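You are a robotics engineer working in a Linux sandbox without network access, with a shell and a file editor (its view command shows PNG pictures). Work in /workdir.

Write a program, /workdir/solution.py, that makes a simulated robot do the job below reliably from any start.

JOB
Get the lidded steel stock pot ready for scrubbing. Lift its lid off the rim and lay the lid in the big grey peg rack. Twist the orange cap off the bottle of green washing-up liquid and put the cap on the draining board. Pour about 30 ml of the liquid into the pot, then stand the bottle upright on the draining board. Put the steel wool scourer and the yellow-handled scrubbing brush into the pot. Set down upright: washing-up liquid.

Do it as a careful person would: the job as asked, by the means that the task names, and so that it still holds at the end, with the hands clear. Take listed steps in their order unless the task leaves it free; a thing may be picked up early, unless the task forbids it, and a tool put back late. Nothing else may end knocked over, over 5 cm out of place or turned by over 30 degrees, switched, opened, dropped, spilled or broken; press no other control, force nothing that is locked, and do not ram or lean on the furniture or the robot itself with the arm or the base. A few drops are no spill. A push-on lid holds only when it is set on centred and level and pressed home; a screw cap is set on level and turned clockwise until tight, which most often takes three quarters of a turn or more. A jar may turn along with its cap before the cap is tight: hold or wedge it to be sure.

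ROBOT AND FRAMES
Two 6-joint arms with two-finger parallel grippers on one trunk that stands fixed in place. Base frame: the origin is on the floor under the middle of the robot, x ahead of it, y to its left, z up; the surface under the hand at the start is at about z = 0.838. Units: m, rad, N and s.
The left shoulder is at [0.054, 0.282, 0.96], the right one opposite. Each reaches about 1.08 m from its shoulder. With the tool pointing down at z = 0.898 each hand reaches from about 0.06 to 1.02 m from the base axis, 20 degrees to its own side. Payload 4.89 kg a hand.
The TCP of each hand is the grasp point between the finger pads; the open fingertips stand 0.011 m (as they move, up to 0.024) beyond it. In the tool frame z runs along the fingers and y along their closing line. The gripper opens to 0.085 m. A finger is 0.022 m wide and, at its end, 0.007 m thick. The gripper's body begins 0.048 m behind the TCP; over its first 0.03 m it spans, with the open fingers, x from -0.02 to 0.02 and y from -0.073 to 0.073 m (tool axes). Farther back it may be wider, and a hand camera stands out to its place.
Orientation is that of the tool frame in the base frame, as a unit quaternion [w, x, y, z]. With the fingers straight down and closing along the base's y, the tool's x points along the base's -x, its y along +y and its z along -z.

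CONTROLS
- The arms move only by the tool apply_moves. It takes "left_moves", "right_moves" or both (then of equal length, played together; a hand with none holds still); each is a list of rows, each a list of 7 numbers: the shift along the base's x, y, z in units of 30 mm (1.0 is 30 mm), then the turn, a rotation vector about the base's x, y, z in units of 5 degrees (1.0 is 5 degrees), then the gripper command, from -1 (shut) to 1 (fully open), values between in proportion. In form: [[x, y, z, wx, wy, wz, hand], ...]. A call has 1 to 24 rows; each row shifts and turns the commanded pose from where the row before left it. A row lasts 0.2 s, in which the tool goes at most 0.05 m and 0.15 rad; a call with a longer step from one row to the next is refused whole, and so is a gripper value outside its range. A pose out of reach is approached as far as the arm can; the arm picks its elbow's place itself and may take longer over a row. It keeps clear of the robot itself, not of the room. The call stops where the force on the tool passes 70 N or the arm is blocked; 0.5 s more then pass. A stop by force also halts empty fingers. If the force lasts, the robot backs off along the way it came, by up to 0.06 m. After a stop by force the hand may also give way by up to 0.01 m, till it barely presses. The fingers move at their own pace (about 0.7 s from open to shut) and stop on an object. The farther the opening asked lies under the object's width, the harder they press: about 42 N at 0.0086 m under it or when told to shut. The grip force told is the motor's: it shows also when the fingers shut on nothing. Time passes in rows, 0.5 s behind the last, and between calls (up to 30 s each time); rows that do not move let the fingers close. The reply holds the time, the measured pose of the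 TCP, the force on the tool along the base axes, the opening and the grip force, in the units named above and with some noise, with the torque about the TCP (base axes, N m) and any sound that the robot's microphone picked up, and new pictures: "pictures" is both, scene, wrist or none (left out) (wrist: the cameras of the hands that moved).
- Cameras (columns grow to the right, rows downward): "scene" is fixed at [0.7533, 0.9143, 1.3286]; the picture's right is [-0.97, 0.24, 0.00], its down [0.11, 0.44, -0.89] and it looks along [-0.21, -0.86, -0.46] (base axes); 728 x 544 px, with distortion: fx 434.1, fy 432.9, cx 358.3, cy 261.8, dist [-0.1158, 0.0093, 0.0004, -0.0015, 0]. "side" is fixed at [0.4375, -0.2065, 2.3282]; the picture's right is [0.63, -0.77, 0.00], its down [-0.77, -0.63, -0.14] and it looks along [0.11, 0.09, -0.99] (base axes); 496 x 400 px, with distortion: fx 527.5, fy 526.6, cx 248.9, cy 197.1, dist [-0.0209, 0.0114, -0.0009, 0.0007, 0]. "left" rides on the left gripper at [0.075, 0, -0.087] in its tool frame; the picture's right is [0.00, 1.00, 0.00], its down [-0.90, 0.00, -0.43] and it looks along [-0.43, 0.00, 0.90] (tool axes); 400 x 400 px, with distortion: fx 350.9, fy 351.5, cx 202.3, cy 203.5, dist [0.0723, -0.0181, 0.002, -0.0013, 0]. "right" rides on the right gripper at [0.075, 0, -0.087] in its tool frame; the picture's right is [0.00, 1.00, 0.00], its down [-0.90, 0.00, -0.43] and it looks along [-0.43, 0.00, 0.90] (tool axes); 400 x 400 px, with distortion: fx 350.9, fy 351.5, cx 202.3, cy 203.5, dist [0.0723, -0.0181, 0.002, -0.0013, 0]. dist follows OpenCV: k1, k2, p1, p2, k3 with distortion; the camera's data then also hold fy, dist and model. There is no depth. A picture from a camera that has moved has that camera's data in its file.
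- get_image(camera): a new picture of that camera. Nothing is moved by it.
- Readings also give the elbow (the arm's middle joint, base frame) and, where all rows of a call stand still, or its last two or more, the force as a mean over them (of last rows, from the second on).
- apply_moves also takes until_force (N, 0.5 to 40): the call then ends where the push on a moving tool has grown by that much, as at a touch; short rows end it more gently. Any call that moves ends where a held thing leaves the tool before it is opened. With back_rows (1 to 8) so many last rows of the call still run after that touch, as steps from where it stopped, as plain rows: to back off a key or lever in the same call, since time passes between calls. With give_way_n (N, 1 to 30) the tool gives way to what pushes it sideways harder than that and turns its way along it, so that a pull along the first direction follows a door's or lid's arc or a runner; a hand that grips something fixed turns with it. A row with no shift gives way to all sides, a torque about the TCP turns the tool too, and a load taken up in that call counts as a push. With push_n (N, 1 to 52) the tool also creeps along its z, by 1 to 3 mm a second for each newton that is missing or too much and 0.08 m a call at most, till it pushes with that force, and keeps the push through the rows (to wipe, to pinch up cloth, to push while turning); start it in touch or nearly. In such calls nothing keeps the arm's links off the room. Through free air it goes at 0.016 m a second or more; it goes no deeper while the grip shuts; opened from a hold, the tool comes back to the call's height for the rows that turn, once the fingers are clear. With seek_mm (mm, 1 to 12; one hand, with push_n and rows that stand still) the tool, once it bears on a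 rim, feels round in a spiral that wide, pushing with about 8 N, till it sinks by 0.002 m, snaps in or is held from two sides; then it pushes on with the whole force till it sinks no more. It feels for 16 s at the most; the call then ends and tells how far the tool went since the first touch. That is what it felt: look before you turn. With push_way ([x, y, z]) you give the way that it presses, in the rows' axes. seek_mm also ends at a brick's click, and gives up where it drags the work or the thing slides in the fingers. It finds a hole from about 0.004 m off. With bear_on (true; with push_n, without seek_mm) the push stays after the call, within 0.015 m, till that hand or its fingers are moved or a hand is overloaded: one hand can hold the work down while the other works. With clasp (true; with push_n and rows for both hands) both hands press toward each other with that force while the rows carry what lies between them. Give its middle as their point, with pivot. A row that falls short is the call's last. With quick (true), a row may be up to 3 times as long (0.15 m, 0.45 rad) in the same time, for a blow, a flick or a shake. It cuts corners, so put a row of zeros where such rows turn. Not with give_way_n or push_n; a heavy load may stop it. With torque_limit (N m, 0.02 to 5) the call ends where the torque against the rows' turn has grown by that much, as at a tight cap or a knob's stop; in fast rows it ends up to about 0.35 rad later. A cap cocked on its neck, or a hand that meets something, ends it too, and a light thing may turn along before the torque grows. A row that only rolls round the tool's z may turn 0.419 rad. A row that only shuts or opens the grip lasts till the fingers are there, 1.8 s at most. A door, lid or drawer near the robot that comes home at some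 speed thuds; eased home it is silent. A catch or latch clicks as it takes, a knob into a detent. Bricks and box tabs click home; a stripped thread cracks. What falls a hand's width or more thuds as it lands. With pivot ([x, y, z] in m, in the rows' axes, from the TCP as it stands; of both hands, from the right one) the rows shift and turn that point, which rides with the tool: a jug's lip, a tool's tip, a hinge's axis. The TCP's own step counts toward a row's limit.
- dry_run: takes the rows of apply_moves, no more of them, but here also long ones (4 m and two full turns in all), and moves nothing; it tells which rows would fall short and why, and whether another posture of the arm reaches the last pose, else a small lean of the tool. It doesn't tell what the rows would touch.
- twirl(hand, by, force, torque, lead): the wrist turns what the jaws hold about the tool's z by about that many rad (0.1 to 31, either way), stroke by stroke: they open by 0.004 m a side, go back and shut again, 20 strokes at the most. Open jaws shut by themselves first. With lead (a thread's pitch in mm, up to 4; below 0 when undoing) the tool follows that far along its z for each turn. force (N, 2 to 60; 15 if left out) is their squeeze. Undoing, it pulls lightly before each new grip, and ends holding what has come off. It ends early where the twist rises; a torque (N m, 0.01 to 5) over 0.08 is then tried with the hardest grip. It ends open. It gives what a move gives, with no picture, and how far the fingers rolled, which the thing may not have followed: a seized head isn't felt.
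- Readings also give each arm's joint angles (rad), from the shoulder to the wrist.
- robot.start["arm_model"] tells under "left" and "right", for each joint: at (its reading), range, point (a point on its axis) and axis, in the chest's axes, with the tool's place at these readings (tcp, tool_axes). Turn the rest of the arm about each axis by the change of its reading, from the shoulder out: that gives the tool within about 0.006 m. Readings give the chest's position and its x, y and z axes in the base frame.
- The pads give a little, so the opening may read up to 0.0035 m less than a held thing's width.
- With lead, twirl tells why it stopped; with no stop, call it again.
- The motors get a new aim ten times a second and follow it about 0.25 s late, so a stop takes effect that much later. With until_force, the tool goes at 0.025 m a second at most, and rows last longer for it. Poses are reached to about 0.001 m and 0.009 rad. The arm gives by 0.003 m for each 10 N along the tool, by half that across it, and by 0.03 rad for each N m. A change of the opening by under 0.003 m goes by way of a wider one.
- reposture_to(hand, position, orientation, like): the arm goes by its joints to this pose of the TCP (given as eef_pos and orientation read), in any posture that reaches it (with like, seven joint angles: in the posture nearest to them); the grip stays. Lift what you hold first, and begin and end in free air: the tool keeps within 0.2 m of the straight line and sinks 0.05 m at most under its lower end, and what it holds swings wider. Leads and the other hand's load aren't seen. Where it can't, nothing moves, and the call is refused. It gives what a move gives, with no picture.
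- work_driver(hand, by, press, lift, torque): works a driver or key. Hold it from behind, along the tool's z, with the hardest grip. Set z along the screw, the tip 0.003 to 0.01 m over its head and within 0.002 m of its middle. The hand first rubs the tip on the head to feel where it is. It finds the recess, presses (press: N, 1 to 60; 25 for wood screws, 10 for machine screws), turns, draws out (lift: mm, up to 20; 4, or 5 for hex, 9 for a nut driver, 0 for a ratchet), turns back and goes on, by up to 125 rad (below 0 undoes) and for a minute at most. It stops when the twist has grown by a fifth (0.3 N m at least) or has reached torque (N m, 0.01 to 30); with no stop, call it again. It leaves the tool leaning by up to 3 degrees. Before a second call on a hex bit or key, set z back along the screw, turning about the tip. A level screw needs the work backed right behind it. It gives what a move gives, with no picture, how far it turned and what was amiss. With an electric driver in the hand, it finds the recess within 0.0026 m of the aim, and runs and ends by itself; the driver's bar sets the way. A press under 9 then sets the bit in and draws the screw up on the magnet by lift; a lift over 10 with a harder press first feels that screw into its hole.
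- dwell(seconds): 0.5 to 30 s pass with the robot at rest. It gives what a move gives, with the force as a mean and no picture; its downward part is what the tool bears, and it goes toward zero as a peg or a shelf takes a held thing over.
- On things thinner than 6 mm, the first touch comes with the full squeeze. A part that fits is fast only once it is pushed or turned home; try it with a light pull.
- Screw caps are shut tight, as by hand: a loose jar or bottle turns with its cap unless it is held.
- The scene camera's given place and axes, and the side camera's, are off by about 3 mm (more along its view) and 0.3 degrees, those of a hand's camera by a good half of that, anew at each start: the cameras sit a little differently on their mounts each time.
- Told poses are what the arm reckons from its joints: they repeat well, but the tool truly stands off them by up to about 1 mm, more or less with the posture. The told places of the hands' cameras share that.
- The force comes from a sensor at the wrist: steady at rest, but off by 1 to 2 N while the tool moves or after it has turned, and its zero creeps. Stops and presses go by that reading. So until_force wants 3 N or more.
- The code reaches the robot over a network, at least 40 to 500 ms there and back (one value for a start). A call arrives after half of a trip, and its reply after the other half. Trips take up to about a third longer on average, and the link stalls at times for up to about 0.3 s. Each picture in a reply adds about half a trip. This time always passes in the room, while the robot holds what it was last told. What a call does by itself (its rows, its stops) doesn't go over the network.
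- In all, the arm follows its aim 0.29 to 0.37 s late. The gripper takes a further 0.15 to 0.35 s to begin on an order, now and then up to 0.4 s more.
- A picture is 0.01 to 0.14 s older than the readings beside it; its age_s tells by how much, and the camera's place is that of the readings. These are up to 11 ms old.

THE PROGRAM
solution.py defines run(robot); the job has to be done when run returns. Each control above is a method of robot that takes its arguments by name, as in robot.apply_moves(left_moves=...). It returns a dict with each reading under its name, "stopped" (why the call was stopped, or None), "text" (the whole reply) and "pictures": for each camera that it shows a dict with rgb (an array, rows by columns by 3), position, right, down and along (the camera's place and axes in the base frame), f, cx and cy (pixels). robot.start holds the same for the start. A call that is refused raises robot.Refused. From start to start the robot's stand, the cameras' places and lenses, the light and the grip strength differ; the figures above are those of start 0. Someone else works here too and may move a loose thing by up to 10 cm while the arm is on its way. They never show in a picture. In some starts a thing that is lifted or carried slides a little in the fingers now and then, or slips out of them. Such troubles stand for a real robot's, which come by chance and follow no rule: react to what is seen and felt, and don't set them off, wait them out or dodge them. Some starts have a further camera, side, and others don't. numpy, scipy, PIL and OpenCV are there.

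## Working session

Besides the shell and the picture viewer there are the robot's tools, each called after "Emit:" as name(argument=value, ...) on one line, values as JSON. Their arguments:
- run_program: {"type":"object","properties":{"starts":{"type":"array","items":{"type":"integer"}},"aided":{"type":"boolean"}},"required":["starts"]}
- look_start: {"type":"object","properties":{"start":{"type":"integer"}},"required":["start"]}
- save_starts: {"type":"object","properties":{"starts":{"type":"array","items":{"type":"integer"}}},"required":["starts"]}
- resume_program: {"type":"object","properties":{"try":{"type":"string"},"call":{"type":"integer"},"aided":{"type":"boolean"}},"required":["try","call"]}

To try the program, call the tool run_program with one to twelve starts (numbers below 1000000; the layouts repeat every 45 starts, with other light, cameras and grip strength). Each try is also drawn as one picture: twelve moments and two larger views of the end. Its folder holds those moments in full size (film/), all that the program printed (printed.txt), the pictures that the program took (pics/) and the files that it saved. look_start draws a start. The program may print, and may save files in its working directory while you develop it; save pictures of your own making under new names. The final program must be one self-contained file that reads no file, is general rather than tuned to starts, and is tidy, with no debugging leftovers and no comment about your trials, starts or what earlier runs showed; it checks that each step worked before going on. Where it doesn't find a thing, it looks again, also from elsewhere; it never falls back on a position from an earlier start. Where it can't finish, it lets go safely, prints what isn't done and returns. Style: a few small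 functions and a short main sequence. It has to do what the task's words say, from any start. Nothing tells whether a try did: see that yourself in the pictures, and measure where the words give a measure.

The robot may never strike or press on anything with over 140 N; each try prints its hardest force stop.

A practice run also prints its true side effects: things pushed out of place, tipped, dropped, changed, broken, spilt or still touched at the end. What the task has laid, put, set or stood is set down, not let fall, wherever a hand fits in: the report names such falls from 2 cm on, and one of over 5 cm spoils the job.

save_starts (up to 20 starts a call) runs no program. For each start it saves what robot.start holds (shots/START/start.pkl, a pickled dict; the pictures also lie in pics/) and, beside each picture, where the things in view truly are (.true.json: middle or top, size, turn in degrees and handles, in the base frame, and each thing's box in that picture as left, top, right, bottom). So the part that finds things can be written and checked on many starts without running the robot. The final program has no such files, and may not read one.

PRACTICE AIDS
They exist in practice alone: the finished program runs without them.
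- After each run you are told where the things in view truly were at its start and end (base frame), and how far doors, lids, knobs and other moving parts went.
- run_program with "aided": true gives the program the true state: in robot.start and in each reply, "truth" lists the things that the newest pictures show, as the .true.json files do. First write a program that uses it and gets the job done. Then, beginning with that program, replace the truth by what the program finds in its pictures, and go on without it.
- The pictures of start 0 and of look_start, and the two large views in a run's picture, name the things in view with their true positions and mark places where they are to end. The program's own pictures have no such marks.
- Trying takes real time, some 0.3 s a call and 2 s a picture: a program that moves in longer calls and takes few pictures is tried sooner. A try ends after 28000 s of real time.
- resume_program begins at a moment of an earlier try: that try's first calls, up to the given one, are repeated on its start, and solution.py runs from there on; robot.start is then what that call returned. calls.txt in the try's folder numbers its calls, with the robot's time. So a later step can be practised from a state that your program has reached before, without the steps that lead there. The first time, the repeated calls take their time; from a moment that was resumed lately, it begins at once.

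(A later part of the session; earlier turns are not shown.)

```bash
cd /workdir; cat dev/p5_job.py
```

```text
# ---------------------------------------------------------------- finding things

BOARD_Z = 0.84
RACK_RIM_Z = BOARD_Z + 0.102
PEGS_Z = BOARD_Z + 0.085
POT_RIM_Z = BOARD_Z - 0.094
KNOB_HEIGHT = 0.054

# Parts of the sink unit, and places to put things, measured from the middle of the rack.
SINK = (-0.02, 0.64)
FREE_BOARD = (0, 0.326)
LID_PLACE = (-0.024, 0.1035)
CAP_PLACE = (-0.14, 0.322)
BRUSH_PLACE = (-0.209, 0.355)
GRIPPING_PLACE = (0.168, 0.331)
POT_ASIDE = (0.066, 0.74)

# Where an upright hand has room: the middle, the floor's height, and how far the room extends from the middle.
Room = namedtuple("Room", "middle z extent")
RACK_ROOM = Room((-0.06, 0), PEGS_Z, 0.08)
BOARD_ROOM = Room(BRUSH_PLACE, BOARD_Z, 0.03)
SINK_ROOM = Room((-0.04, 0.55), BOARD_Z - 0.292, 0.01)


class Job:
    """The arms, and what has been seen so far."""

    def __init__(self, robot):
        self.robot = robot
        self.left = Arm(robot, "left", Pose([0.5, 0.34, 1.22], turn("y", 10) @ DOWN))
        self.right = Arm(robot, "right", Pose([0.32, -0.33, 1.2], DOWN))
        self.rack = self.pot = self.bottle = self.first_level = None
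        self.poured = 0.0

    def spot(self, place, z, axes=np.eye(3)):
        return Pose(self.rack.place([*place, 0]), axes).at_height(z)

    def nearest_in(self, room, pose):
        offset = self.rack.inverse().place(pose.at)[:2] - room.middle
        return self.spot(room.middle + np.clip(offset, -room.extent, room.extent), pose.at[2])


def locate(arm, thing, near, reach, lookout):
    """Look for a thing from the lookout and, if need be, from around it."""
    for shift in ([0, 0, 0], [-0.08, 0, 0.02], [0.06, 0.05, 0.02], [-0.03, -0.05, 0.04]):
        arm.travel(lookout + shift)
        found = thing.find(arm.look(), near, reach)
        if found:
            return found
    raise Trouble(f"the {thing.name} is not to be seen")


def close_in(arm, thing, pose, hover):
    """Hover by a thing until it is seen where it is expected; it may have been moved meanwhile."""
    for _ in range(4):
        arm.move(hover(pose))
        seen = thing.find(arm.look(), pose, 0.12)
        if seen and apart(seen, pose) < 0.015:
            return seen
        pose = seen or pose
    raise Trouble(f"the {thing.name} is not where it was")


def above(height, axes):
    return lambda pose: Pose(pose.at + [0, 0, height], axes)


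def leaning(pose, place):
    """The turn that keeps the wrist over a place while the fingers are at the pose."""
    x, y = np.degrees(np.arctan2(pose.at[:2] - place.at[:2], 0.25))
    return turn("xy", [y, -x])


def find_pot(job):
    near = job.pot or job.spot(SINK, POT_RIM_Z)
    job.pot = locate(job.left, POT, near, 0.14, above(0.25, PEERING)(near))
    if apart(job.pot, near) > 0.03:
        job.pot = close_in(job.left, POT, job.pot, above(0.25, PEERING))


def confirm_pot(job):
    """With a full hand before the hand's camera, the fixed camera tells whether the pot has stayed."""
    rim = POT_RIM.find(View(job.robot.get_image(camera="scene")["pictures"]["scene"]), job.pot, 0.12)
    if rim and apart(rim, job.pot) > 0.025:
        raise Trouble("the pot has been moved")


def is_in_pot(job, thing):
    job.left.travel(above(0.25, PEERING)(job.pot))
    view = job.left.look()
    view.seen &= view.silhouette([job.pot.place(hoop(0.12, -POT_DEPTH))])   # only the floor: the wall mirrors
    return thing.find(view, job.pot.back(POT_DEPTH - 0.02), 0.1) is not None


# ---------------------------------------------------------------- the rack and the lid

def find_rack(job):
    job.left.move(job.left.home)
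    lookout = Pose([0.45, -0.12, 1.33], turn("y", 10) @ DOWN)
    job.rack = locate(job.right, RACK, Pose([0.62, -0.25, RACK_RIM_Z]), 0.2, lookout)
    job.right.move(job.right.home)


def lay_lid(job):
    left, goal = job.left, job.spot(LID_PLACE, PEGS_Z + KNOB_HEIGHT + 0.006, DOWN)
    lid = locate(left, LID, job.spot(SINK, POT_RIM_Z + KNOB_HEIGHT), 0.16, left.home)
    lid = close_in(left, LID, lid, above(0.21, PEERING))
    knob = close_in(left, KNOB, lid, above(0.055, DOWN))
    left.touch(above(-0.02, DOWN)(knob))
    left.move(left.pose + [0, 0, 0.017])
    left.grasp("lid", 0.041)
    left.move(left.pose + [0, 0, 0.04], pace=0.015)
    left.move(left.pose.at_height(1.1), job.spot((-0.15, 0.45), CARRY_Z, DOWN),
              (goal + [-0.13, 0.02, 0]).at_height(CARRY_Z), goal + [-0.06, 0.005, 0.135], goal + [0, 0, 0.045])
    left.touch(goal)
    for _ in range(4):      # a lid that hangs askew levels out as it is pressed down
        height = left.pose.at[2]
        left.feel(left.pose + [0, 0, -0.03], 10)
        if left.pose.at[2] > height - 0.002:
            break
    left.release(back=0.05)
    left.move(goal + [-0.08, 0.01, 0.15])


def lid_is_in_rack(job):
    place = job.spot(LID_PLACE, PEGS_Z + KNOB_HEIGHT)
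    return apart(locate(job.left, LID, place, 0.1, above(0.18, DOWN)(place + [-0.12, 0.01, 0])), place) < 0.05


# ---------------------------------------------------------------- the bottle

DOSE_ML = 30
READY_TILT, POURING_TILT = 70, 98   # degrees: the liquid stays below the neck, and runs freely
FLOW_ML_PER_S = 26
TIPPING_S = 1.08                    # the part of a tip down and back in which nothing runs
BOTTLE_GRIP = Pose([0, 0.002, 0.082], SIDEWAYS)


def beside(bottle):
    return Pose(bottle.at + [0, 0.15, 0.145], SIDEWAYS)


def liquid_level(view, bottle):
    """The height in the bottle at which its near wall turns from dark to light."""
    heights = np.arange(0.03, 0.15, 0.0001)
    wall = bottle.place([[[x, 0.04, z] for x in np.linspace(-0.012, 0.012, 13)] for z in heights])
    rise = ndimage.gaussian_filter1d(np.median(view.sample("shade", wall), axis=1), 8, order=1)
    return heights[np.nan_to_num(rise).argmax()]


def inspect_bottle(job):
    """Find the bottle standing upright on the board, and read how much has left it."""
    near = job.bottle or job.spot(FREE_BOARD, BOARD_Z)
    job.bottle = close_in(job.left, BOTTLE, locate(job.left, BOTTLE, near, (0.2, 0.06), beside(near)), beside)
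    level = liquid_level(job.left.look(), job.bottle)
    job.first_level = job.first_level or level
    job.poured = (job.first_level - level) * ML_PER_METRE


def take_bottle(job):
    """Grip the bottle. It is to stand in the middle of the free board, where both hands have room."""
    inspect_bottle(job)
    job.left.move(job.bottle @ BOTTLE_GRIP + [0, 0.07, 0])
    job.left.reach(job.bottle @ BOTTLE_GRIP, 4)
    job.left.grasp("bottle", 0.054, job.spot(FREE_BOARD, BOARD_Z) @ BOTTLE_GRIP)


def stand_bottle(job):
    job.left.put_down(job.left.load.rest, job.left.pose.at[2])
    job.bottle = job.spot(FREE_BOARD, BOARD_Z)


def leave_bottle(job):
    job.left.release(back=0.08)
    job.left.move(beside(job.bottle))


def unscrew(arm, rest):
    """Twist the cap between the fingers off, and carry it over its place while the wrist unwinds."""
    wrist = arm.reading("joint angles")[-1]
    arm.reply = arm.robot.twirl(hand=arm.side, by=-20, force=30, torque=2.0, lead=-3)
    if "come off" not in arm.reply["text"]:
        raise Trouble("the cap did not come off")
    arm.grasp("cap", 0.032, rest)
    arm.reach(arm.pose.back(0.045), 10)
    lifted, wound = arm.pose, np.degrees(arm.reading("joint angles")[-1] - wrist)
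    across = rest.at_height(lifted.at[2]).at - lifted.at
    arm.move(*[lifted @ Pose(axes=turn("z", -part * wound)) + part * across for part in (1 / 3, 2 / 3, 1)])


def remove_cap(job):
    right, goal, hover = job.right, job.spot(CAP_PLACE, BOARD_Z + 0.022, DOWN), above(0.07, DOWN)
    take_bottle(job)
    if apart(job.left.pose, job.left.load.rest) > 0.03:
        job.left.lift(0.09)
        stand_bottle(job)
    cap = job.bottle + [0, 0, CAP_HEIGHT]
    right.open(0.05)
    cap = close_in(right, CAP, locate(right, CAP, cap, 0.05, hover(cap)), hover)
    right.reach(above(0.007, DOWN)(cap))
    unscrew(right, goal)
    right.put_down(goal, CRUISE_Z)
    right.release()
    leave_bottle(job)


def cap_is_on_board(job):
    place = job.spot(CAP_PLACE, BOARD_Z + 0.013)
    cap = locate(job.right, CAP, place, 0.2, above(0.11, DOWN)(place))
    job.right.travel(job.right.home)
    return np.all(np.abs(cap.at - job.spot(FREE_BOARD, BOARD_Z).at)[:2] < (0.24, 0.06))


def tip(arm, mouth, ml):
    """Tip the bottle about its mouth and back in one call, so that no delay can lengthen the pour."""
    duration = TIPPING_S + ml / FLOW_ML_PER_S
    times = np.arange(-0.6, duration + 0.2, 0.2)
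    tilts = np.clip(40 * np.minimum(times, duration - times), 0, POURING_TILT - READY_TILT)
    arm.play(np.outer(np.diff(tilts), [0, 0, 0, 0, 1, 0]), pivot=(mouth.at - arm.pose.at).tolist())


def pour(job):
    left = job.left
    find_pot(job)
    take_bottle(job)
    left.lift(0.09)
    confirm_pot(job)
    upright = Pose(job.pot.at, SIDEWAYS).at_height(left.pose.at[2])
    mouth = Pose(job.pot.at + [-0.03, 0.04, 0.24], turn("y", READY_TILT))
    left.move(upright, mouth.back(MOUTH_HEIGHT) @ BOTTLE_GRIP)
    tip(left, mouth, DOSE_ML - job.poured)
    left.move(upright)
    stand_bottle(job)
    leave_bottle(job)


def dose_is_poured(job):
    inspect_bottle(job)
    print(f"The bottle's level shows {job.poured:.0f} ml poured.")
    return job.poured > 0.83 * DOSE_ML


# ---------------------------------------------------------------- the scourer and the brush

SIDE_GRIP = Pose([0, 0, BRUSH_HEIGHT], turn("x", 60) @ DOWN).back(0.005)    # fits under the wall basket


def find_brush(job, arm, thing, room):
    lookout = job.spot(room.middle, max(room.z, BOARD_Z) + 0.19, ALONG_COUNTER @ DOWN)
    return locate(arm, thing, job.spot(room.middle, room.z + BACK_HEIGHT), room.extent + 0.15, lookout)


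def take_brush_from_side(arm, brush, rest):
    """Grip the handle of the brush that stands on its bristles. Returns the grip."""
    for distance in (0.125, 0.055):
        brush = close_in(arm, BRUSH, brush, lambda pose: (pose @ SIDE_GRIP).back(distance))
    arm.reach(brush @ SIDE_GRIP, 4)
    arm.grasp("brush", 0.024, rest @ SIDE_GRIP)
    return SIDE_GRIP


def take_brush_from_above(job, arm, room):
    """Grip the brush by its handle or, if it lies on its side, across its back and bristles. Returns the grip."""
    def footing(pose):
        reversed_to_hand = pose.axes[:, 0] @ arm.pose.axes[:, 0] > 0
        return Pose(pose.at, turn("z", pose.yaw + 180 * reversed_to_hand)).at_height(room.z)

    def hand(pose):
        held = pose @ Pose([0, 0, 0.033 if pose.tilt < 45 else -0.015])
        return Pose(held.at, leaning(held, job.nearest_in(room, held)) @ footing(pose).axes @ DOWN)

    brush = find_brush(job, arm, LOOSE_BRUSH, room)
    for distance in (0.125, 0.055):
        width = 0.024 if brush.tilt < 45 else 0.044
        arm.open(width + 0.022)
        brush = close_in(arm, LOOSE_BRUSH, brush, lambda pose: hand(pose).back(distance))
    if arm.feel(hand(brush), 4):
        arm.expect(hand(brush), 0.015)
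        arm.move(arm.pose.back(0.006))
    grip = footing(brush).inverse() @ arm.pose
    arm.grasp("brush", width, job.spot(BRUSH_PLACE, BOARD_Z, ALONG_COUNTER) @ grip)
    return grip


def stand_brush(arm, place):
    """Set the brush on its bristles from the side grip, guiding it upright if it has rolled in the fingers."""
    goal, foot = place @ SIDE_GRIP, Pose([0, 0, -BRUSH_HEIGHT])
    handle = arm.pose @ (foot @ SIDE_GRIP).inverse()
    handle = HELD_BRUSH.find(arm.look(), handle, 0.1) or handle
    footed = arm.pose + (place.at - (handle @ foot).at)
    arm.move(footed + [0, 0, 0.025])
    arm.touch(footed, 4)
    arm.open(0.034)
    arm.feel(goal)
    arm.open(0.045)
    arm.reach(goal.back(0.05))


def fetch_brush(job):
    """Only the right hand reaches the brush and only the left the pot, so the brush is set down between them."""
    right, place = job.right, job.spot(BRUSH_PLACE, BOARD_Z, ALONG_COUNTER)
    lookout = job.spot((-0.08, -0.06), 1.17, turn("y", -30) @ ALONG_COUNTER @ DOWN)
    job.left.travel(job.left.home)
    right.open(0.045)
    try:
        brush = locate(right, BRUSH, job.spot((0, 0), PEGS_Z, ALONG_COUNTER), 0.3, lookout)
    except Trouble:
        grip = take_brush_from_above(job, right, RACK_ROOM)
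    else:
        grip = take_brush_from_side(right, brush, place)
    goal, lifted = place @ grip, right.pose + [-0.07, 0, 0.045]
    right.move(right.pose + [-0.012, 0, 0.012], lifted, pace=0.012)
    right.move(lifted + [-0.03, 0, 0.07], goal.at_height(lifted.at[2] + 0.07), goal + [0, 0, 0.035], pace=0.03)
    if grip is SIDE_GRIP:
        stand_brush(right, place)
    else:
        right.touch(goal)
        right.release()


def brush_is_fetched(job):
    place = job.spot(BRUSH_PLACE, BOARD_Z, ALONG_COUNTER)
    lookout = (place @ SIDE_GRIP).back(0.09) + [0, 0, 0.04]
    brush = locate(job.right, ANY_BRUSH, place + [0, 0, BACK_HEIGHT], 0.15, lookout)
    job.right.travel(job.right.home)
    return apart(brush, place) < 0.1


def lower_into_pot(job, hand, opening):
    """Set the load down on the pot's floor. The hand's pose is given from its middle, with x uphill."""
    left, axis = job.left, job.pot.axes[:, 2]
    uphill = turn("z", np.clip(np.degrees(np.arctan2(-axis[1], -axis[0])), -60, 60))
    goal = job.pot.back(POT_DEPTH) @ Pose(axes=uphill) @ hand
    confirm_pot(job)
    left.move(goal + 0.4 * axis, goal + (POT_DEPTH + 0.03) * axis)
    left.touch(goal)
    left.release(opening, back=0.04)
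    left.move(left.pose + 0.22 * axis)


def draw_scourer(arm, scourer, place):
    """Press the shut fingertips on the scourer and draw it to the place, with the wrist kept over that place."""
    start = above(0.012, leaning(scourer, place) @ ALONG_COUNTER @ DOWN)(scourer).back(0.024)
    arm.open(0)
    arm.move(start.back(0.07))
    arm.touch(start)
    arm.play(arm.steps_to(above(0.036, ALONG_COUNTER @ DOWN)(place), 0.006), push_n=6)
    arm.move(arm.pose.back(0.04))
    arm.open(WIDE_OPEN)


def approach_scourer(arm, scourer, place):
    """Come down over a place where the open hand has room, and see that the scourer lies there. Returns its pose."""
    for height in (0.135, 0.07, 0.05):
        scourer = close_in(arm, SCOURER, scourer, lambda _: above(height, DOWN)(place))
        if np.any(np.abs(scourer.at - place.at)[:2] > (0.025, 0.008)):
            draw_scourer(arm, scourer, place)
            scourer = Pose(place.at, scourer.axes)
    return scourer


def take_scourer(arm, scourer):
    """Grip the scourer across its width and down to its underside, since it works out of a shallow grip."""
    grip = above(-0.005, turn("z", (scourer.yaw + 150) % 180 - 150) @ DOWN)(scourer)
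    arm.move(grip.back(0.055))
    arm.touch(grip, 4)
    arm.expect(grip, 0.012)
    arm.move(arm.pose.back(0.008))      # the fingertips advance as they shut
    arm.grasp("scourer", 0.065)


def put_scourer(job):
    board, place = (job.spot(spot, BOARD_Z + SCOURER_HEIGHT) for spot in (FREE_BOARD, GRIPPING_PLACE))
    left, clear = job.left, above(0.135, DOWN)(place + [0, 0.1, 0])
    left.open(WIDE_OPEN)
    find_pot(job)
    scourer = locate(left, SCOURER, board, (0.27, 0.07), above(0.28, DOWN)(board + [0.03, 0.06, 0]))
    left.travel(clear, 1.1)
    take_scourer(left, approach_scourer(left, scourer, place))
    left.lift(0.13)
    left.move(clear, pace=0.025)
    lower_into_pot(job, Pose([0.046, 0, 0.022], turn("y", 3) @ DOWN), 0.08)     # clear of the puddle


def put_brush(job):
    left = job.left
    find_pot(job)
    grip = take_brush_from_above(job, left, BOARD_ROOM)
    left.lift(0.12)
    place = Pose([-0.043, 0, 0.005], turn("xy", [5, 7]) @ ALONG_COUNTER)
    lower_into_pot(job, place @ grip, left.reading("finger_gap") + 0.02)


# ---------------------------------------------------------------- a brush that has slipped into the sink

RIM_GRIP = Pose(axes=turn("z", -40)) @ Pose([0, -0.118, -0.006], DOWN)


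def slide_pot(job, goal):
    """Grip the pot's rim and ease the pot over the sink's floor. Returns whether it is then seen at the goal."""
    find_pot(job)
    left, grip = job.left, job.pot @ RIM_GRIP
    left.open(0.035)
    left.move(grip.back(0.07))
    left.reach(grip)
    left.open(0)
    for shift, force in (([0, 0, 0.008], 20), (goal.at - job.pot.at, 20), ([0, 0, -0.008], 6)):
        left.feel(left.pose + shift, force)
    job.pot += left.pose.at - grip.at
    left.release(0.035)
    find_pot(job)
    return apart(job.pot, goal) < 0.025


def fish_out_brush(job):
    left = job.left
    take_brush_from_above(job, left, SINK_ROOM)
    left.reach(left.pose.back(0.1), 15)
    left.put_down(left.load.rest, 1.0)
    left.release()


def recover_brush(job):
    """If the brush lies beside the pot, bring it back to the board; the pot makes way meanwhile."""
    find_brush(job, job.left, ANY_BRUSH, SINK_ROOM)
    place = job.pot
    if attempt(job, slide_pot, job.spot(POT_ASIDE, POT_RIM_Z)):
        attempt(job, fish_out_brush)
    if not any(attempt(job, slide_pot, place) for _ in range(3)):
        print("Not done: slide the pot back to its place")


# ---------------------------------------------------------------- the job

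Step = namedtuple("Step", "name do is_done remedy", defaults=[None])
STEPS = [
    Step("find the rack", find_rack, lambda job: job.rack is not None),
    Step("lay the lid in the rack", lay_lid, lid_is_in_rack),
    Step("twist the cap off and put it on the draining board", remove_cap, cap_is_on_board),
    Step("pour the liquid and stand the bottle on the draining board", pour, dose_is_poured),
    Step("bring the brush within reach", fetch_brush, brush_is_fetched, recover_brush),
    Step("put the scourer into the pot", put_scourer, lambda job: is_in_pot(job, WET_SCOURER)),
    Step("put the brush into the pot", put_brush, lambda job: is_in_pot(job, ANY_BRUSH), recover_brush),
]


def attempt(job, action, *details):
    """The action's result; in trouble, None, after both hands have let go and moved clear."""
    with tolerating(job.robot):
        return action(job, *details)
    for arm in (job.right, job.left):
        with tolerating(job.robot):
            arm.withdraw()
    return None


def achieve(job, step):
    """Try a step a few times, until it is seen to have worked."""
    for _ in range(6):
        attempt(job, step.do)
        if attempt(job, step.is_done):
            return True
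        if step.remedy:
            attempt(job, step.remedy)
    return False


def run(robot):
    job = Job(robot)
    for index, step in enumerate(STEPS):
        if not achieve(job, step):
            print("Not done:", "; ".join(rest.name for rest in STEPS[index:]))
            return
    print("The pot is ready for scrubbing.")
```

```bash
cd /workdir; cat dev/p1_geometry.py dev/p2_pictures.py dev/p3_things.py dev/p4_arm.py
```

```text
"""Get the stock pot ready for scrubbing: lid off, a dose of liquid in, scourer and brush in."""
from collections import namedtuple
from contextlib import contextmanager
from functools import partial

import cv2
import numpy as np
from scipy import ndimage, optimize
from scipy.spatial.transform import Rotation


# ---------------------------------------------------------------- geometry

class Pose(namedtuple("Pose", "at axes")):
    """A frame: its origin, and its axes as the columns of a matrix."""

    def __new__(cls, at=(0, 0, 0), axes=np.eye(3)):
        return super().__new__(cls, np.array(at, float), axes)

    def __matmul__(self, other):
        return Pose(self.place(other.at), self.axes @ other.axes)

    def __add__(self, shift):
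        return Pose(self.at + shift, self.axes)

    def place(self, points):
        return np.asarray(points) @ self.axes.T + self.at

    def inverse(self):
        return Pose(-self.at @ self.axes, self.axes.T)

    def back(self, distance):
        return self + -distance * self.axes[:, 2]

    def at_height(self, z):
        return Pose([*self.at[:2], z], self.axes)

    @property
    def yaw(self):
        return np.degrees(np.arctan2(self.axes[1, 0], self.axes[0, 0]))

    @property
    def tilt(self):
        return np.degrees(np.arccos(np.clip(self.axes[2, 2], -1, 1)))


def turn(axis, degrees):
    return Rotation.from_euler(axis, degrees, degrees=True).as_matrix()


def apart(a, b):
    """The level distance between two poses."""
    return np.linalg.norm(a.at[:2] - b.at[:2])


def oval(half_x, half_y, z=0.0, count=48):
    angles = np.linspace(0, 2 * np.pi, count, endpoint=False)
    return np.stack([half_x * np.cos(angles), half_y * np.sin(angles), np.full(count, z)], 1)


def hoop(radius, z=0.0):
    return oval(radius, radius, z)


def square(half, length):
    """Points on the middle stretch of each side of a square."""
    side = np.array([[half, t, 0] for t in np.linspace(-length / 2, length / 2, 24)])
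    return np.vstack([side @ turn("z", degrees) for degrees in (0, 90, 180, 270)])


# ---------------------------------------------------------------- pictures

class View:
    """One picture with its camera; what the given finger boxes cover counts as unseen."""

    def __init__(self, camera, fingers=()):
        self.pose = Pose(camera["position"], np.array([camera[k] for k in ("right", "down", "along")]).T)
        self.focal = np.array([camera["f"], camera.get("fy", camera["f"])])
        self.centre = np.array([camera["cx"], camera["cy"]])
        self.lens = np.array(camera.get("dist", np.zeros(5)), float)
        self.rgb = white_balanced(camera["rgb"])
        self.seen = ~self.silhouette(fingers)
        self.cues = cues(self.rgb)

    def pixels(self, points):
        local = self.pose.inverse().place(points)
        x, y = np.moveaxis(np.clip(local[..., :2] / np.maximum(local[..., 2:], 1e-3), -1.5, 1.5), -1, 0)
        k1, k2, p1, p2, k3 = self.lens
        r2 = x * x + y * y
        gain = 1 + r2 * (k1 + r2 * (k2 + r2 * k3)) + 2 * p1 * y + 2 * p2 * x
        return np.stack([x * gain + p2 * r2, y * gain + p1 * r2], -1) * self.focal + self.centre

    def on_level(self, pixels, z):
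        """Where the rays through these pixels meet the level z."""
        bent = (np.reshape(pixels, (-1, 1, 2)) - self.centre) / self.focal
        flat = cv2.undistortPoints(bent, np.eye(3), self.lens)[:, 0]
        rays = np.c_[flat, np.ones(len(flat))] @ self.pose.axes.T
        return self.pose.at + rays * (z - self.pose.at[2]) / rays[:, 2:]

    def sample(self, cue, points):
        """A cue's values at these points in space; NaN where they are unseen."""
        where = np.moveaxis(self.pixels(points)[..., ::-1], -1, 0)
        return ndimage.map_coordinates(np.where(self.seen, self.cues[cue], np.nan), where, order=1, cval=np.nan)

    def silhouette(self, parts):
        """The pixels covered by convex parts, each given by its points."""
        canvas = np.zeros(self.rgb.shape[:2], np.uint8)
        for part in parts:
            hull = cv2.convexHull(np.round(self.pixels(part) * 16).astype(np.int32))
            cv2.fillConvexPoly(canvas, hull, 1, shift=4)
        return canvas > 0

    def coloured(self, colour):
        hue, saturation, value = cv2.split(cv2.cvtColor(blurred(self.rgb, 1), cv2.COLOR_RGB2HSV))
        off_hue = np.abs((hue - colour.hue + 180) % 360 - 180)
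        palest = colour.saturation * np.interp(value, [0.75, 0.95], [1, 0.45])     # glare bleaches colours
        return (off_hue < colour.spread) & (saturation > palest) & (value > colour.value) & self.seen


def blurred(image, sigma):
    return cv2.GaussianBlur(image, (0, 0), sigma)


def white_balanced(rgb):
    """The picture scaled to 0..1 so that the steel and tiles in it come out grey."""
    rgb = np.asarray(rgb, np.float32) / 255
    high, low = rgb.max(2), rgb.min(2)
    pale = rgb[(low > 0.8 * high) & (high > 0.25) & (high < 0.95)]
    return rgb / np.median(pale / pale.mean(1, keepdims=True), axis=0) if len(pale) > 2000 else rgb


def cues(rgb):
    """Maps of brightness, fine texture, tiny highlights and greenness that hardly change with the light."""
    shade = np.log(blurred(rgb.mean(2), 0.8) + 0.06)
    corners = np.sqrt(np.abs(cv2.cornerMinEigenVal(shade, 7)))
    strokes = (np.ones((1, 7)), np.ones((7, 1)), np.eye(5), np.eye(5)[::-1])
    specks = np.min([cv2.morphologyEx(shade, cv2.MORPH_TOPHAT, np.uint8(stroke)) for stroke in strokes], 0)
    red, green, _ = cv2.split(np.log(blurred(rgb, 1.5) + 0.03))
    return {"shade": 6 * shade, "speckle": np.log(blurred(corners, 1) + 0.015),
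            "glitter": np.log(blurred(specks, 4) + 0.008), "green": 15 * (green - red)}


def refine(score, pose, steps):
    """The best-scoring pose near this one. Steps are x, y, z in m and turns in degrees; 0 holds one fixed."""
    moves = np.diag(steps)[np.flatnonzero(steps)]

    def moved(amounts):
        change = amounts @ moves
        return Pose(pose.at + change[:3], turn("xyz", change[3:]) @ pose.axes)

    simplex = np.vstack([np.zeros(len(moves)), np.eye(len(moves))])
    best = optimize.minimize(lambda amounts: -score(moved(amounts)), simplex[0], method="Nelder-Mead",
                             options={"initial_simplex": simplex, "xatol": 0.03, "fatol": 1e-3, "maxfev": 400})
    return moved(best.x), -best.fun


def pattern_match(view, pattern, pose, shifts=np.zeros((1, 3))):
    """How well, from -1 to 1, the view shows a pattern at the pose moved by each of the shifts."""
    matches = []
    for cue, high, low in pattern:
        high, low = pose.place(high) + shifts[:, None], pose.place(low) + shifts[:, None]
        steps = view.sample(cue, high) - view.sample(cue, low)
        matches.append(np.nansum(np.tanh(steps), 1) / np.maximum(np.isfinite(steps).sum(1), 0.6 * steps.shape[1]))
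    return np.mean(matches, 0)


def fit_pattern(view, pattern, guess, reach, steps):
    """Search around the guess, on its level, for a pattern. Returns its refined pose and its match."""
    xs, ys = (np.arange(-r, r + 1e-6, 0.005) for r in np.broadcast_to(reach, 2))
    shifts = np.array([[x, y, 0] for x in xs for y in ys])
    start = guess + shifts[pattern_match(view, pattern, guess, shifts).argmax()]
    return refine(lambda pose: pattern_match(view, pattern, pose)[0], start, steps)


def fit_shape(mask, silhouette, guesses, steps):
    """Move a shape until its silhouette covers the mask best. Returns its pose and the overlap."""
    def overlap(pose):
        shape = silhouette(pose)
        return np.count_nonzero(shape & mask) / np.count_nonzero(shape | mask)

    rough, _ = best_of(refine(overlap, guess, steps) for guess in sorted(guesses, key=overlap)[-6:])
    return refine(overlap, rough, np.divide(steps, -2))


def best_of(fits):
    return max(fits, key=lambda fit: fit[1])


# ---------------------------------------------------------------- the things and how they look

Colour = namedtuple("Colour", "hue spread saturation value")


class Patterned(namedtuple("Patterned", "name pattern least steps turns", defaults=[[(0, 0, 0)]])):
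    """A thing known by contrasts: each is a cue, points where it is high and points where it is low."""

    def find(self, view, near, reach):
        guesses = [near @ Pose(axes=turn("xyz", angles)) for angles in self.turns]
        pose, match = best_of(fit_pattern(view, self.pattern, guess, reach, self.steps) for guess in guesses)
        return pose if match > self.least else None


class Coloured(namedtuple("Coloured", "name colour parts least steps turns under", defaults=[[(0, 0, 0)], []])):
    """A thing known by its colour and its shape, made of convex parts; other parts under it hide it from below."""

    def silhouette(self, view, pose):
        eye = pose.inverse().place(view.pose.at)
        hidden = view.silhouette([pose.place(part) for part in self.under if eye[2] < part[:, 2].max()])
        return view.silhouette([pose.place(part) for part in self.parts]) & view.seen & ~hidden

    def find(self, view, near, reach):
        blobs = ndimage.label(view.coloured(self.colour))[0]
        areas = np.bincount(blobs[blobs > 0])
        offset = np.vstack(self.parts).mean(0)
        middle = near @ Pose(offset)
        for label in sorted(np.flatnonzero(areas > 100), key=lambda label: -areas[label]):
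            mask = blobs == label
            blob = Pose(view.on_level(np.argwhere(mask).mean(0)[::-1], middle.at[2])[0], turn("z", near.yaw))
            if apart(blob, middle) < reach:
                turned = [blob @ Pose(axes=turn("xyz", angles)) @ Pose(-offset) for angles in self.turns]
                guesses = [guess.at_height(near.at[2]) for guess in turned]
                pose, overlap = fit_shape(mask, partial(self.silhouette, view), [near, *guesses], self.steps)
                if overlap > self.least:
                    return pose
        return None


def bottle_flanks(low, high, margin):
    """Points just beside the bottle's outline as its narrow side shows it."""
    heights = np.linspace(low, high, 24)
    half = np.interp(heights, [0.153, 0.2], [0.028, 0.011]) + margin
    return np.vstack([np.c_[side * half, 0 * heights, heights] for side in (-1, 1)])


def brush_slab(low, high):
    outline = [(-0.071, 0.018), (-0.063, 0.026), (0.056, 0.027), (0.079, 0.017), (0.0915, 0.004)]
    return np.array([[x, side * y, z] for x, y in outline for side in (-1, 1) for z in (low, high)])


def brush_parts(height):
    """The brush's back and loop handle, given the height of the handle's middle; the nose points along x."""
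    bend = [(0.057, -0.04, 0), (0.055, -0.012, 15), (0.052, -0.003, 50), (0.042, 0, 90)]
    rings = [oval(0.01, 0.012, 0, 10) @ turn("y", end * angle).T + [-end * x, 0, z]
             for end in (1, -1) for x, z, angle in bend[::end]]
    return [part + [0, 0, height] for part in (brush_slab(-0.048, -0.04), *map(np.vstack, zip(rings, rings[1:])))]


POT_DEPTH = 0.186
BRUSH_HEIGHT = 0.075    # from the bristles' ends to the middle of the handle
BACK_HEIGHT = 0.031     # the middle of the brush's back, whether it stands or lies on its side
CAP_HEIGHT = 0.231      # from the bottle's foot to the middle of its cap
MOUTH_HEIGHT = 0.241
SCOURER_HEIGHT = 0.017  # from its underside to where it is widest
ML_PER_METRE = 3570     # what the bottle holds per height of liquid

RACK = Patterned("rack", [("speckle", square(0.21, 0.4), square(0.275, 0.4)),
                          ("shade", square(0.243, 0.45), square(0.251, 0.45)),
                          ("shade", square(0.241, 0.45), square(0.233, 0.45))], 0.45, [0.003, 0.003, 0, 0, 0, 1])
KNOB = Patterned("lid's knob", [("speckle", hoop(0.016, -0.008), hoop(radius, -0.008)) for radius in (0.026, 0.06)],
                 0.55, [0.003, 0.003, 0, 0, 0, 0])
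LID = Patterned("lid", [*KNOB.pattern,
                        ("speckle", hoop(0.016, -0.008), hoop(0.1, -0.045)),
                        ("shade", hoop(0.1205, -0.054), hoop(0.1245, -0.054)),
                        ("speckle", hoop(0.127, -0.054), hoop(0.112, -0.054))], 0.45, KNOB.steps)
POT_RIM = Patterned("pot's rim", [("shade", hoop(0.12), hoop(0.124)),
                                  ("shade", hoop(0.117), hoop(0.13)),
                                  ("shade", hoop(0.1185), hoop(0.112))], 0.38, [0.003, 0.003, 0, 0, 0, 0])
POT = Patterned("open pot", [*POT_RIM.pattern, ("shade", hoop(0.109, -POT_DEPTH), hoop(0.115, -POT_DEPTH))],
                0.5, [0.003, 0.003, 0.005, 2, 2, 0], [(0, 0, 0), (3, 0, 0), (-3, 0, 0), (0, 3, 0), (0, -3, 0)])
BOTTLE = Patterned("bottle", [("green", bottle_flanks(0.125, 0.2, -0.0015), bottle_flanks(0.125, 0.2, 0.0015)),
                              ("green", bottle_flanks(0.125, 0.2, -0.005), bottle_flanks(0.125, 0.2, 0.005)),
                              ("green", bottle_flanks(0.03, 0.1, -0.012), bottle_flanks(0.03, 0.1, 0.005))],
                   0.5, [0.003, 0.005, 0, 0, 0, 0])
SCOURER = Patterned("scourer", [("glitter", oval(0.047, 0.025), oval(0.068, 0.045)),
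                                ("glitter", oval(0.03, 0.015), oval(0.075, 0.052)),
                                ("shade", oval(0.068, 0.045), oval(0.044, 0.023))],
                    0.52, [0.003, 0.003, 0, 0, 0, 10], [(0, 0, yaw) for yaw in range(-90, 90, 30)])
WET_SCOURER = SCOURER._replace(pattern=SCOURER.pattern[:2], least=0.4)
CAP = Coloured("cap", Colour(20, 14, 0.5, 0.2), [np.vstack([hoop(0.0165, -0.013), hoop(0.0165, 0.013)])],
               0.6, [0.002, 0.002, 0, 0, 0, 0])
BRUSH = Coloured("brush", Colour(56, 20, 0.35, 0.12), brush_parts(BRUSH_HEIGHT),
                 0.78, [0.004, 0.004, 0, 0, 0, 8], [(0, 0, yaw) for yaw in (-40, 0, 40)])
HELD_BRUSH = BRUSH._replace(parts=brush_parts(0), steps=[0.004, 0.004, 0.004, 8, 8, 8], turns=[])
LOOSE_BRUSH = Coloured("brush", Colour(56, 20, 0.4, 0.3), brush_parts(BRUSH_HEIGHT - BACK_HEIGHT), 0.5, BRUSH.steps,
                       [(roll, 0, yaw) for roll in (-100, 0, 100) for yaw in range(0, 360, 30)],
                       [brush_slab(-BACK_HEIGHT, -0.006)])
ANY_BRUSH = LOOSE_BRUSH._replace(least=0.3)


# ---------------------------------------------------------------- the arms

WIDE_OPEN = 0.085
CRUISE_Z = 1.13         # an empty hand passes over everything on the counter
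CARRY_Z = 1.2           # and so does a load
DOWN = np.diag([-1.0, 1.0, -1.0])
ALONG_COUNTER = turn("z", -90)
PEERING = turn("y", 15) @ DOWN                      # the hand's camera looks down
SIDEWAYS = turn("x", -70) @ turn("z", -90) @ DOWN   # nearly level, from the sink toward the rack

Load = namedtuple("Load", "name width opening rest")


class Trouble(Exception):
    """Something did not go as planned."""


class Arm:
    def __init__(self, robot, side, home):
        self.robot, self.side, self.home = robot, side, home
        self.reply, self.opening, self.load = robot.start, WIDE_OPEN, None

    def reading(self, name):
        return self.reply[f"{self.side}_{name}"]

    @property
    def pose(self):
        return Pose(self.reading("eef_pos"), Rotation.from_quat(np.roll(self.reading("orientation"), -1)).as_matrix())

    def holding(self):
        return self.load is not None and 0.6 < self.reading("finger_gap") / self.load.width < 1.2

    def look(self):
        gap = self.reading("finger_gap")
        tip = 0.026 - 0.15 * gap
        profile = [(-0.002, tip), (0.012, tip), (0.04, -0.03), (-0.008, -0.03)]
        fingers = [self.pose.place([[x, side * (gap / 2 + y), z] for x in (-0.013, 0.013) for y, z in profile])
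                   for side in (-1, 1)]
        return View(self.robot.get_image(camera=self.side)["pictures"][self.side], fingers)

    def play(self, steps, **options):
        """Play steps of shift (m) and turn (degrees). Returns why the robot stopped early, or None."""
        units, grip = np.repeat([0.03, 5], 3), 2 * self.opening / WIDE_OPEN - 1
        rows = [[*(step / units).tolist(), grip] for step in steps]
        for first in range(0, len(rows), 24):
            self.reply = self.robot.apply_moves(**{f"{self.side}_moves": rows[first:first + 24]}, **options)
            if self.reply["stopped"]:
                break
        if self.load and not self.holding():
            raise Trouble(f"the {self.load.name} is not in the fingers")
        return self.reply["stopped"]

    def steps_to(self, goal, pace):
        shift = goal.at - self.pose.at
        spin = Rotation.from_matrix(goal.axes @ self.pose.axes.T).as_rotvec(degrees=True)
        count = int(max(np.linalg.norm(shift) / pace, np.linalg.norm(spin) / 8)) + 1
        return [np.r_[shift, spin] / count] * count

    def expect(self, goal, slack):
        if np.linalg.norm(goal.at - self.pose.at) > slack:
            raise Trouble(f"the {self.side} hand fell short: {self.reply['stopped'] or 'out of reach'}")

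    def move(self, *way, pace=0.04, slack=0.02):
        for goal in way:
            stopped = self.play(self.steps_to(goal, pace))
            self.expect(goal, 0 if stopped else slack)

    def travel(self, goal, height=CRUISE_Z):
        """Move up, across and down again; far out, no higher than the arm reaches."""
        ends = [self.pose, goal] if apart(self.pose, goal) > 0.03 else []
        self.move(*[end.at_height(height) for end in ends if end.at[2] < height], slack=0.15)
        self.move(goal)

    def feel(self, goal, force=5):
        """Move slowly, up to the first touch. Returns whether there was one."""
        return bool(self.play(self.steps_to(goal, 0.004), until_force=force))

    def reach(self, goal, force=5):
        self.feel(goal, force)
        self.expect(goal, 0.008)

    def touch(self, goal, force=5):
        """Feel toward the goal and a little beyond, until the hand or its load bears on something there."""
        way = goal.at - self.pose.at
        if not self.feel(goal + way / np.linalg.norm(way) * 0.03, force):
            raise Trouble(f"the {self.side} hand felt nothing under it")
        self.expect(goal, 0.055)

    def open(self, opening):
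        self.opening, self.load = opening, None
        self.play(np.zeros((2, 6)))

    def grasp(self, name, width, rest=None):
        """Shut on a thing. In trouble it goes to the rest pose, by default back where it was taken."""
        self.load, self.opening = Load(name, width, self.opening, rest or self.pose), 0
        self.play(np.zeros((3, 6)))

    def lift(self, height):
        gap = self.reading("finger_gap")
        self.move(self.pose + [0, 0, height], pace=0.015)
        if abs(self.reading("finger_gap") - gap) > 0.0012:
            raise Trouble(f"the {self.load.name} has slid in the fingers")

    def release(self, opening=None, back=0.1):
        self.open(opening or self.load.opening)
        self.move(self.pose.back(back), pace=0.025)

    def put_down(self, goal, height):
        self.travel(goal + [0, 0, 0.06], height)
        self.touch(goal)

    def withdraw(self):
        """Set down what is still held, let go and move clear."""
        self.reply = self.robot.dwell(seconds=1)
        if self.holding() and np.linalg.norm(self.pose.at - self.load.rest.at) > 0.003:
            with tolerating(self.robot):
                self.put_down(self.load.rest, CARRY_Z)
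        if self.load:
            self.open(self.load.opening)
        if self.pose.at[2] < CRUISE_Z:
            self.feel(self.pose.back(0.09), 15)
        self.travel(self.home)


@contextmanager
def tolerating(robot):
    try:
        yield
    except (Trouble, robot.Refused) as trouble:
        print(f"Trouble: {trouble}")
```

```bash
cd /workdir; cat dev/wrap.py dev/pos.py dev/plan.py dev/drop.py dev/dry.py; echo ------; cat dev/t27.py; echo -----; cat dev/off.py; cat dev/lg dev/lh
```

```text
# ================= dev wrapper
import time, traceback
np.set_printoptions(precision=4,suppress=True,linewidth=200)
_log=open('log.txt','w',buffering=1);_W={};_S={'n':0,'clock':0,'t0':time.time()}
def log(*a): print(f"[{_S['n']} {_S['clock']:.1f}]",*a,file=_log)
def _truth(r):
    for t in r.get('truth',[]):
        if not all(k in t for k in('centre','yaw','tilt')): continue
        o=_W.get(t['name'])
        if not o or np.linalg.norm(np.subtract(o['centre'],t['centre']))>.0025 or abs(o['yaw']-t['yaw'])>1.5 or abs(o['tilt']-t['tilt'])>1.5:
            log('  TRUE',t['name'],t['centre'],t['yaw'],t['tilt']);_W[t['name']]=t
class _Proxy:
    def __init__(s,r): s.r=r;s.start=r.start;s.Refused=r.Refused;_truth(r.start)
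    def __getattr__(s,k):
        def call(**kw):
            r=getattr(s.r,k)(**kw);_S['n']+=1;_S['clock']=r.get('clock') or _S['clock'];_truth(r)
            if k!='get_image':
                h='right' if 'right_moves' in kw or kw.get('hand')=='right' else 'left'
                extra=[x for x in r['text'].split('\n') if not x.startswith(('left','right','chest','clock','stopped','hardest','stops so'))]
                log('mv' if k=='apply_moves' else k,h[0],r[h+'_eef_pos'],'F',r[h+'_wrist_force'],'gap',r[h+'_finger_gap'],('STOP '+r['stopped'][:150]) if r['stopped'] else '',('NOTE '+' | '.join(extra)[:300]) if extra else '')
            return r
        return call
_best=[]
def _wrapfit(f):
    def g(*a,**k):
        r=f(*a,**k);_best.append(r);return r
    return g
fit_pattern,fit_shape=_wrapfit(fit_pattern),_wrapfit(fit_shape)
def _wrapfind(f):
    def g(self,view,near,reach):
        _best.clear();t=time.process_time();r=f(self,view,near,reach)
        p,m=max(_best,key=lambda x:x[1]) if _best else (near,-1)
        log('FIND',self.name,'ok' if r else 'MISS',f'{m:.2f}',p.at,f'yaw {p.yaw:.1f} tilt {p.tilt:.1f} cpu {time.process_time()-t:.1f}');return r
    return g
Patterned.find,Coloured.find=_wrapfind(Patterned.find),_wrapfind(Coloured.find)
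_ll=liquid_level
def liquid_level(v,b):
    r=_ll(v,b);log('LEVEL',round(r,4));return r
_ti=Trouble.__init__
def _tinit(s,m): _ti(s,m);log('TROUBLE',m)
Trouble.__init__=_tinit
_ach=achieve
def achieve(job,step):
    log('=====',step.do.__name__,'real',round(time.time()-_S['t0']));return _ach(job,step)
_att=attempt
def attempt(job,action,*a):
    log('---',action.__name__);r=_att(job,action,*a);return r
_run=run
def run(robot):
    try: _run(_Proxy(robot))
    finally: log('===== end real',round(time.time()-_S['t0']))
_POS=[[0.4939, 0.2653, 1.2234], [0.4054, 0.2456, 1.2706], [0.3469, 0.1747, 1.2846], [0.4474, 0.1568, 1.2341], [0.3929, 0.2659, 1.2777], [0.4721, 0.302, 1.2183], [0.4191, 0.2231, 1.2538], [0.3827, 0.28, 1.3032], [0.3477, 0.1728, 1.3003], [0.4984, 0.2563, 1.2221], [0.447, 0.3381, 1.2731], [0.3465, 0.1745, 1.3134], [0.511, 0.2302, 1.2152], [0.4715, 0.3034, 1.2129], [0.4837, 0.2833, 1.2191], [0.354, 0.1596, 1.3214], [0.3812, 0.2817, 1.3038], [0.3534, 0.16, 1.2899], [0.3667, 0.127, 1.2587], [0.4068, 0.2442, 1.2809]]
_PLAN={3:[('brush','l',2,.35)],4:[('brush','l',2,.5),('brush','r',2,.8)],5:[('brush','l',2,.25)],6:[('brush','l',1,.9)],
9:[('brush','l',2,.6)],12:[('brush','r',2,1),('brush','l',2,.45)],14:[('brush','l',2,.53)],8:[('brush','l',2,.42)]}
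_SKIP={k:(2,3) for k in _PLAN}
import pickle
_N=None
def _which(robot):
    for i in range(20):
        if np.allclose(_POS[i],robot.start['left_eef_pos'],atol=3e-4): return i
_play=Arm.play;_cnt={}
def _play2(self,steps,**k):
    if self.load:
        key=(self.load.name,self.side[0]);n=_cnt[key]=_cnt.get(key,-1)+1
        for nm,sd,at,frac in _PLAN.get(_N,()):
            if key==(nm,sd) and n==at:
                j=int(len(steps)*frac);log('INJECT DROP',key)
                if j: _play(self,steps[:j],**k)
                load=self.load;self.open(min(.085,self.reading('finger_gap')+.012));self.load,self.opening=load,0
                if sd=='r': self.load=None;self.opening=.06;_play(self,[np.r_[-.03*self.pose.axes[:,2]-[0,0,.015],0,0,0]]*2);self.load,self.opening=load,0
                return _play(self,np.zeros((3,6)))
    return _play(self,steps,**k)
Arm.play=_play2
_run2=run
def run(robot):
    global _N
    _N=_which(robot);log('START',_N,_PLAN.get(_N))
    STEPS[:]=[s for i,s in enumerate(STEPS) if i not in _SKIP.get(_N,())]
    _run2(robot)
READY_TILT=20
def tip(arm,mouth,ml): _S['dry']=30
_ll2=liquid_level
def liquid_level(v,b): return _ll2(v,b)-_S.get('dry',0)/ML_PER_METRE
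_mv=Arm.move
def _move(self,*way,**k):
    if self.load and self.load.name=='bottle' and len(way)==2 and not _S.get('dry'): way=way[:1]
    return _mv(self,*way,**k)
Arm.move=_move
------
from replay import *
ims=[]
for run,ns in (('021_start6',(118,122)),('021_start5',(128,134)),('013_start8',(65,)),('012_start2',(193,)),('021_start4',(209,)),('021_start9',(209,))):
  for f in finds(run):
    if f['n'] in ns and 'brush' in f['name']:
        c,yaw,tilt=f['W']['scrubbing brush'];z=.925 if c[2]>.8 else .55;v=mk(pic(f['file']),f['gap']);near=Pose([c[0],c[1],z+BACK_HEIGHT])
        p=LOOSE_BRUSH._replace(least=.1).find(v,near,.25)
        ims.append(draw(v,masks=[v.coloured(BRUSH.colour),LOOSE_BRUSH.silhouette(v,p)],t=f'{run} {p.tilt:.0f}'))
cv2.imwrite('/tmp/sheet.png',np.vstack([np.hstack(ims[:4]),np.hstack(ims[4:8])])[...,::-1])
-----
from common import *
import time,itertools
exec(open('/workdir/dev/p1_geometry.py').read()+open('/workdir/dev/p2_pictures.py').read()+open('/workdir/dev/p3_things.py').read())
Colour=namedtuple('Colour','hue spread saturation value')
CAM=Pose([.075,0,-.087],np.array([[0,1,0],[-.902,0,-.432],[-.432,0,.902]]).T)
def fingers(tool,gap):
    return [tool.place([[x,s*(gap/2+y),z] for x in(-.013,.013) for y,z in ((-.002,.026-gap*.15),(.012,.026-gap*.15),(.04,-.03),(-.008,-.03))]) for s in(-1,1)]
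def mk(c,gap=.085,hand=True):
    v=View(c)
    if hand and c['rgb'].shape[0]==400==c['rgb'].shape[1]:
        t=v.pose@CAM.inverse();v=View(c,fingers(t,gap));v.tool=t
    v.name=c.get('name','');return v
def draw(v,edges=(),masks=(),t=''):
    im=(np.clip(v.rgb,0,1)*255).astype(np.uint8);im[~v.seen]=im[~v.seen]//2+np.array([0,0,60],np.uint8)
    for m,col in zip(masks,[(255,0,255),(0,255,255),(255,0,0)]):
        cs,_=cv2.findContours(m.astype(np.uint8),cv2.RETR_LIST,cv2.CHAIN_APPROX_NONE);cv2.drawContours(im,cs,-1,col,1)
    for e in edges:
        for u in v.pixels(e): cv2.circle(im,tuple(int(x) for x in np.round(u)),1,(255,0,0),-1)
    return label(im,t or v.name)
DY=[0,.1,.05]
def P(run,n): return pic(glob.glob(f'/workdir/runs/{run}/pics/{n}*.png')[0])
def Q(s,n,run='010',ref=1):
    """picture of start s that corresponds (by order) to picture n of the reference start"""
    f=lambda k:[p for p in sorted(glob.glob(f'/workdir/runs/{run}_start{k}/pics/*.png')) if '/000_' not in p]
    i=[os.path.basename(p)[:3] for p in f(ref)].index(n);c=pic(f(s)[i]);c['name']=f'{s}/{n}';return c
#!/bin/bash
# lg run from to
sed -n "/== $2/,/== $3/p" /workdir/runs/$1/log.txt | grep -v 'TRUE.*\(dish\|tap\|soap\|swing\|lamp\|sponge\|basket\|cutlery\)' | sed 's/stopped in row//; s/the force on the tool changed by as much as was asked.*/TOUCH/; s/; the commanded.*measured one//; s/ cpu .*//' | cut -c1-220
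#!/bin/bash
# lh run pattern nlines [occurrence]
n=$(grep -n -- "$2" /workdir/runs/$1/log.txt | sed -n "${4:-1}p" | cut -d: -f1)
tail -n +$n /workdir/runs/$1/log.txt | grep -v 'TRUE.*\(dish\|tap\|soap\|swing\|lamp\|sponge\|basket\|cutlery\)' | head -$3 | sed 's/stopped in row//; s/the force on the tool changed by as much as was asked.*/TOUCH/; s/; the commanded.*measured one//; s/ cpu .*//; s/(the readings.*stop)//; s/(left hand)//; s/steel wool //; s/scrubbing //' | cut -c1-170
```

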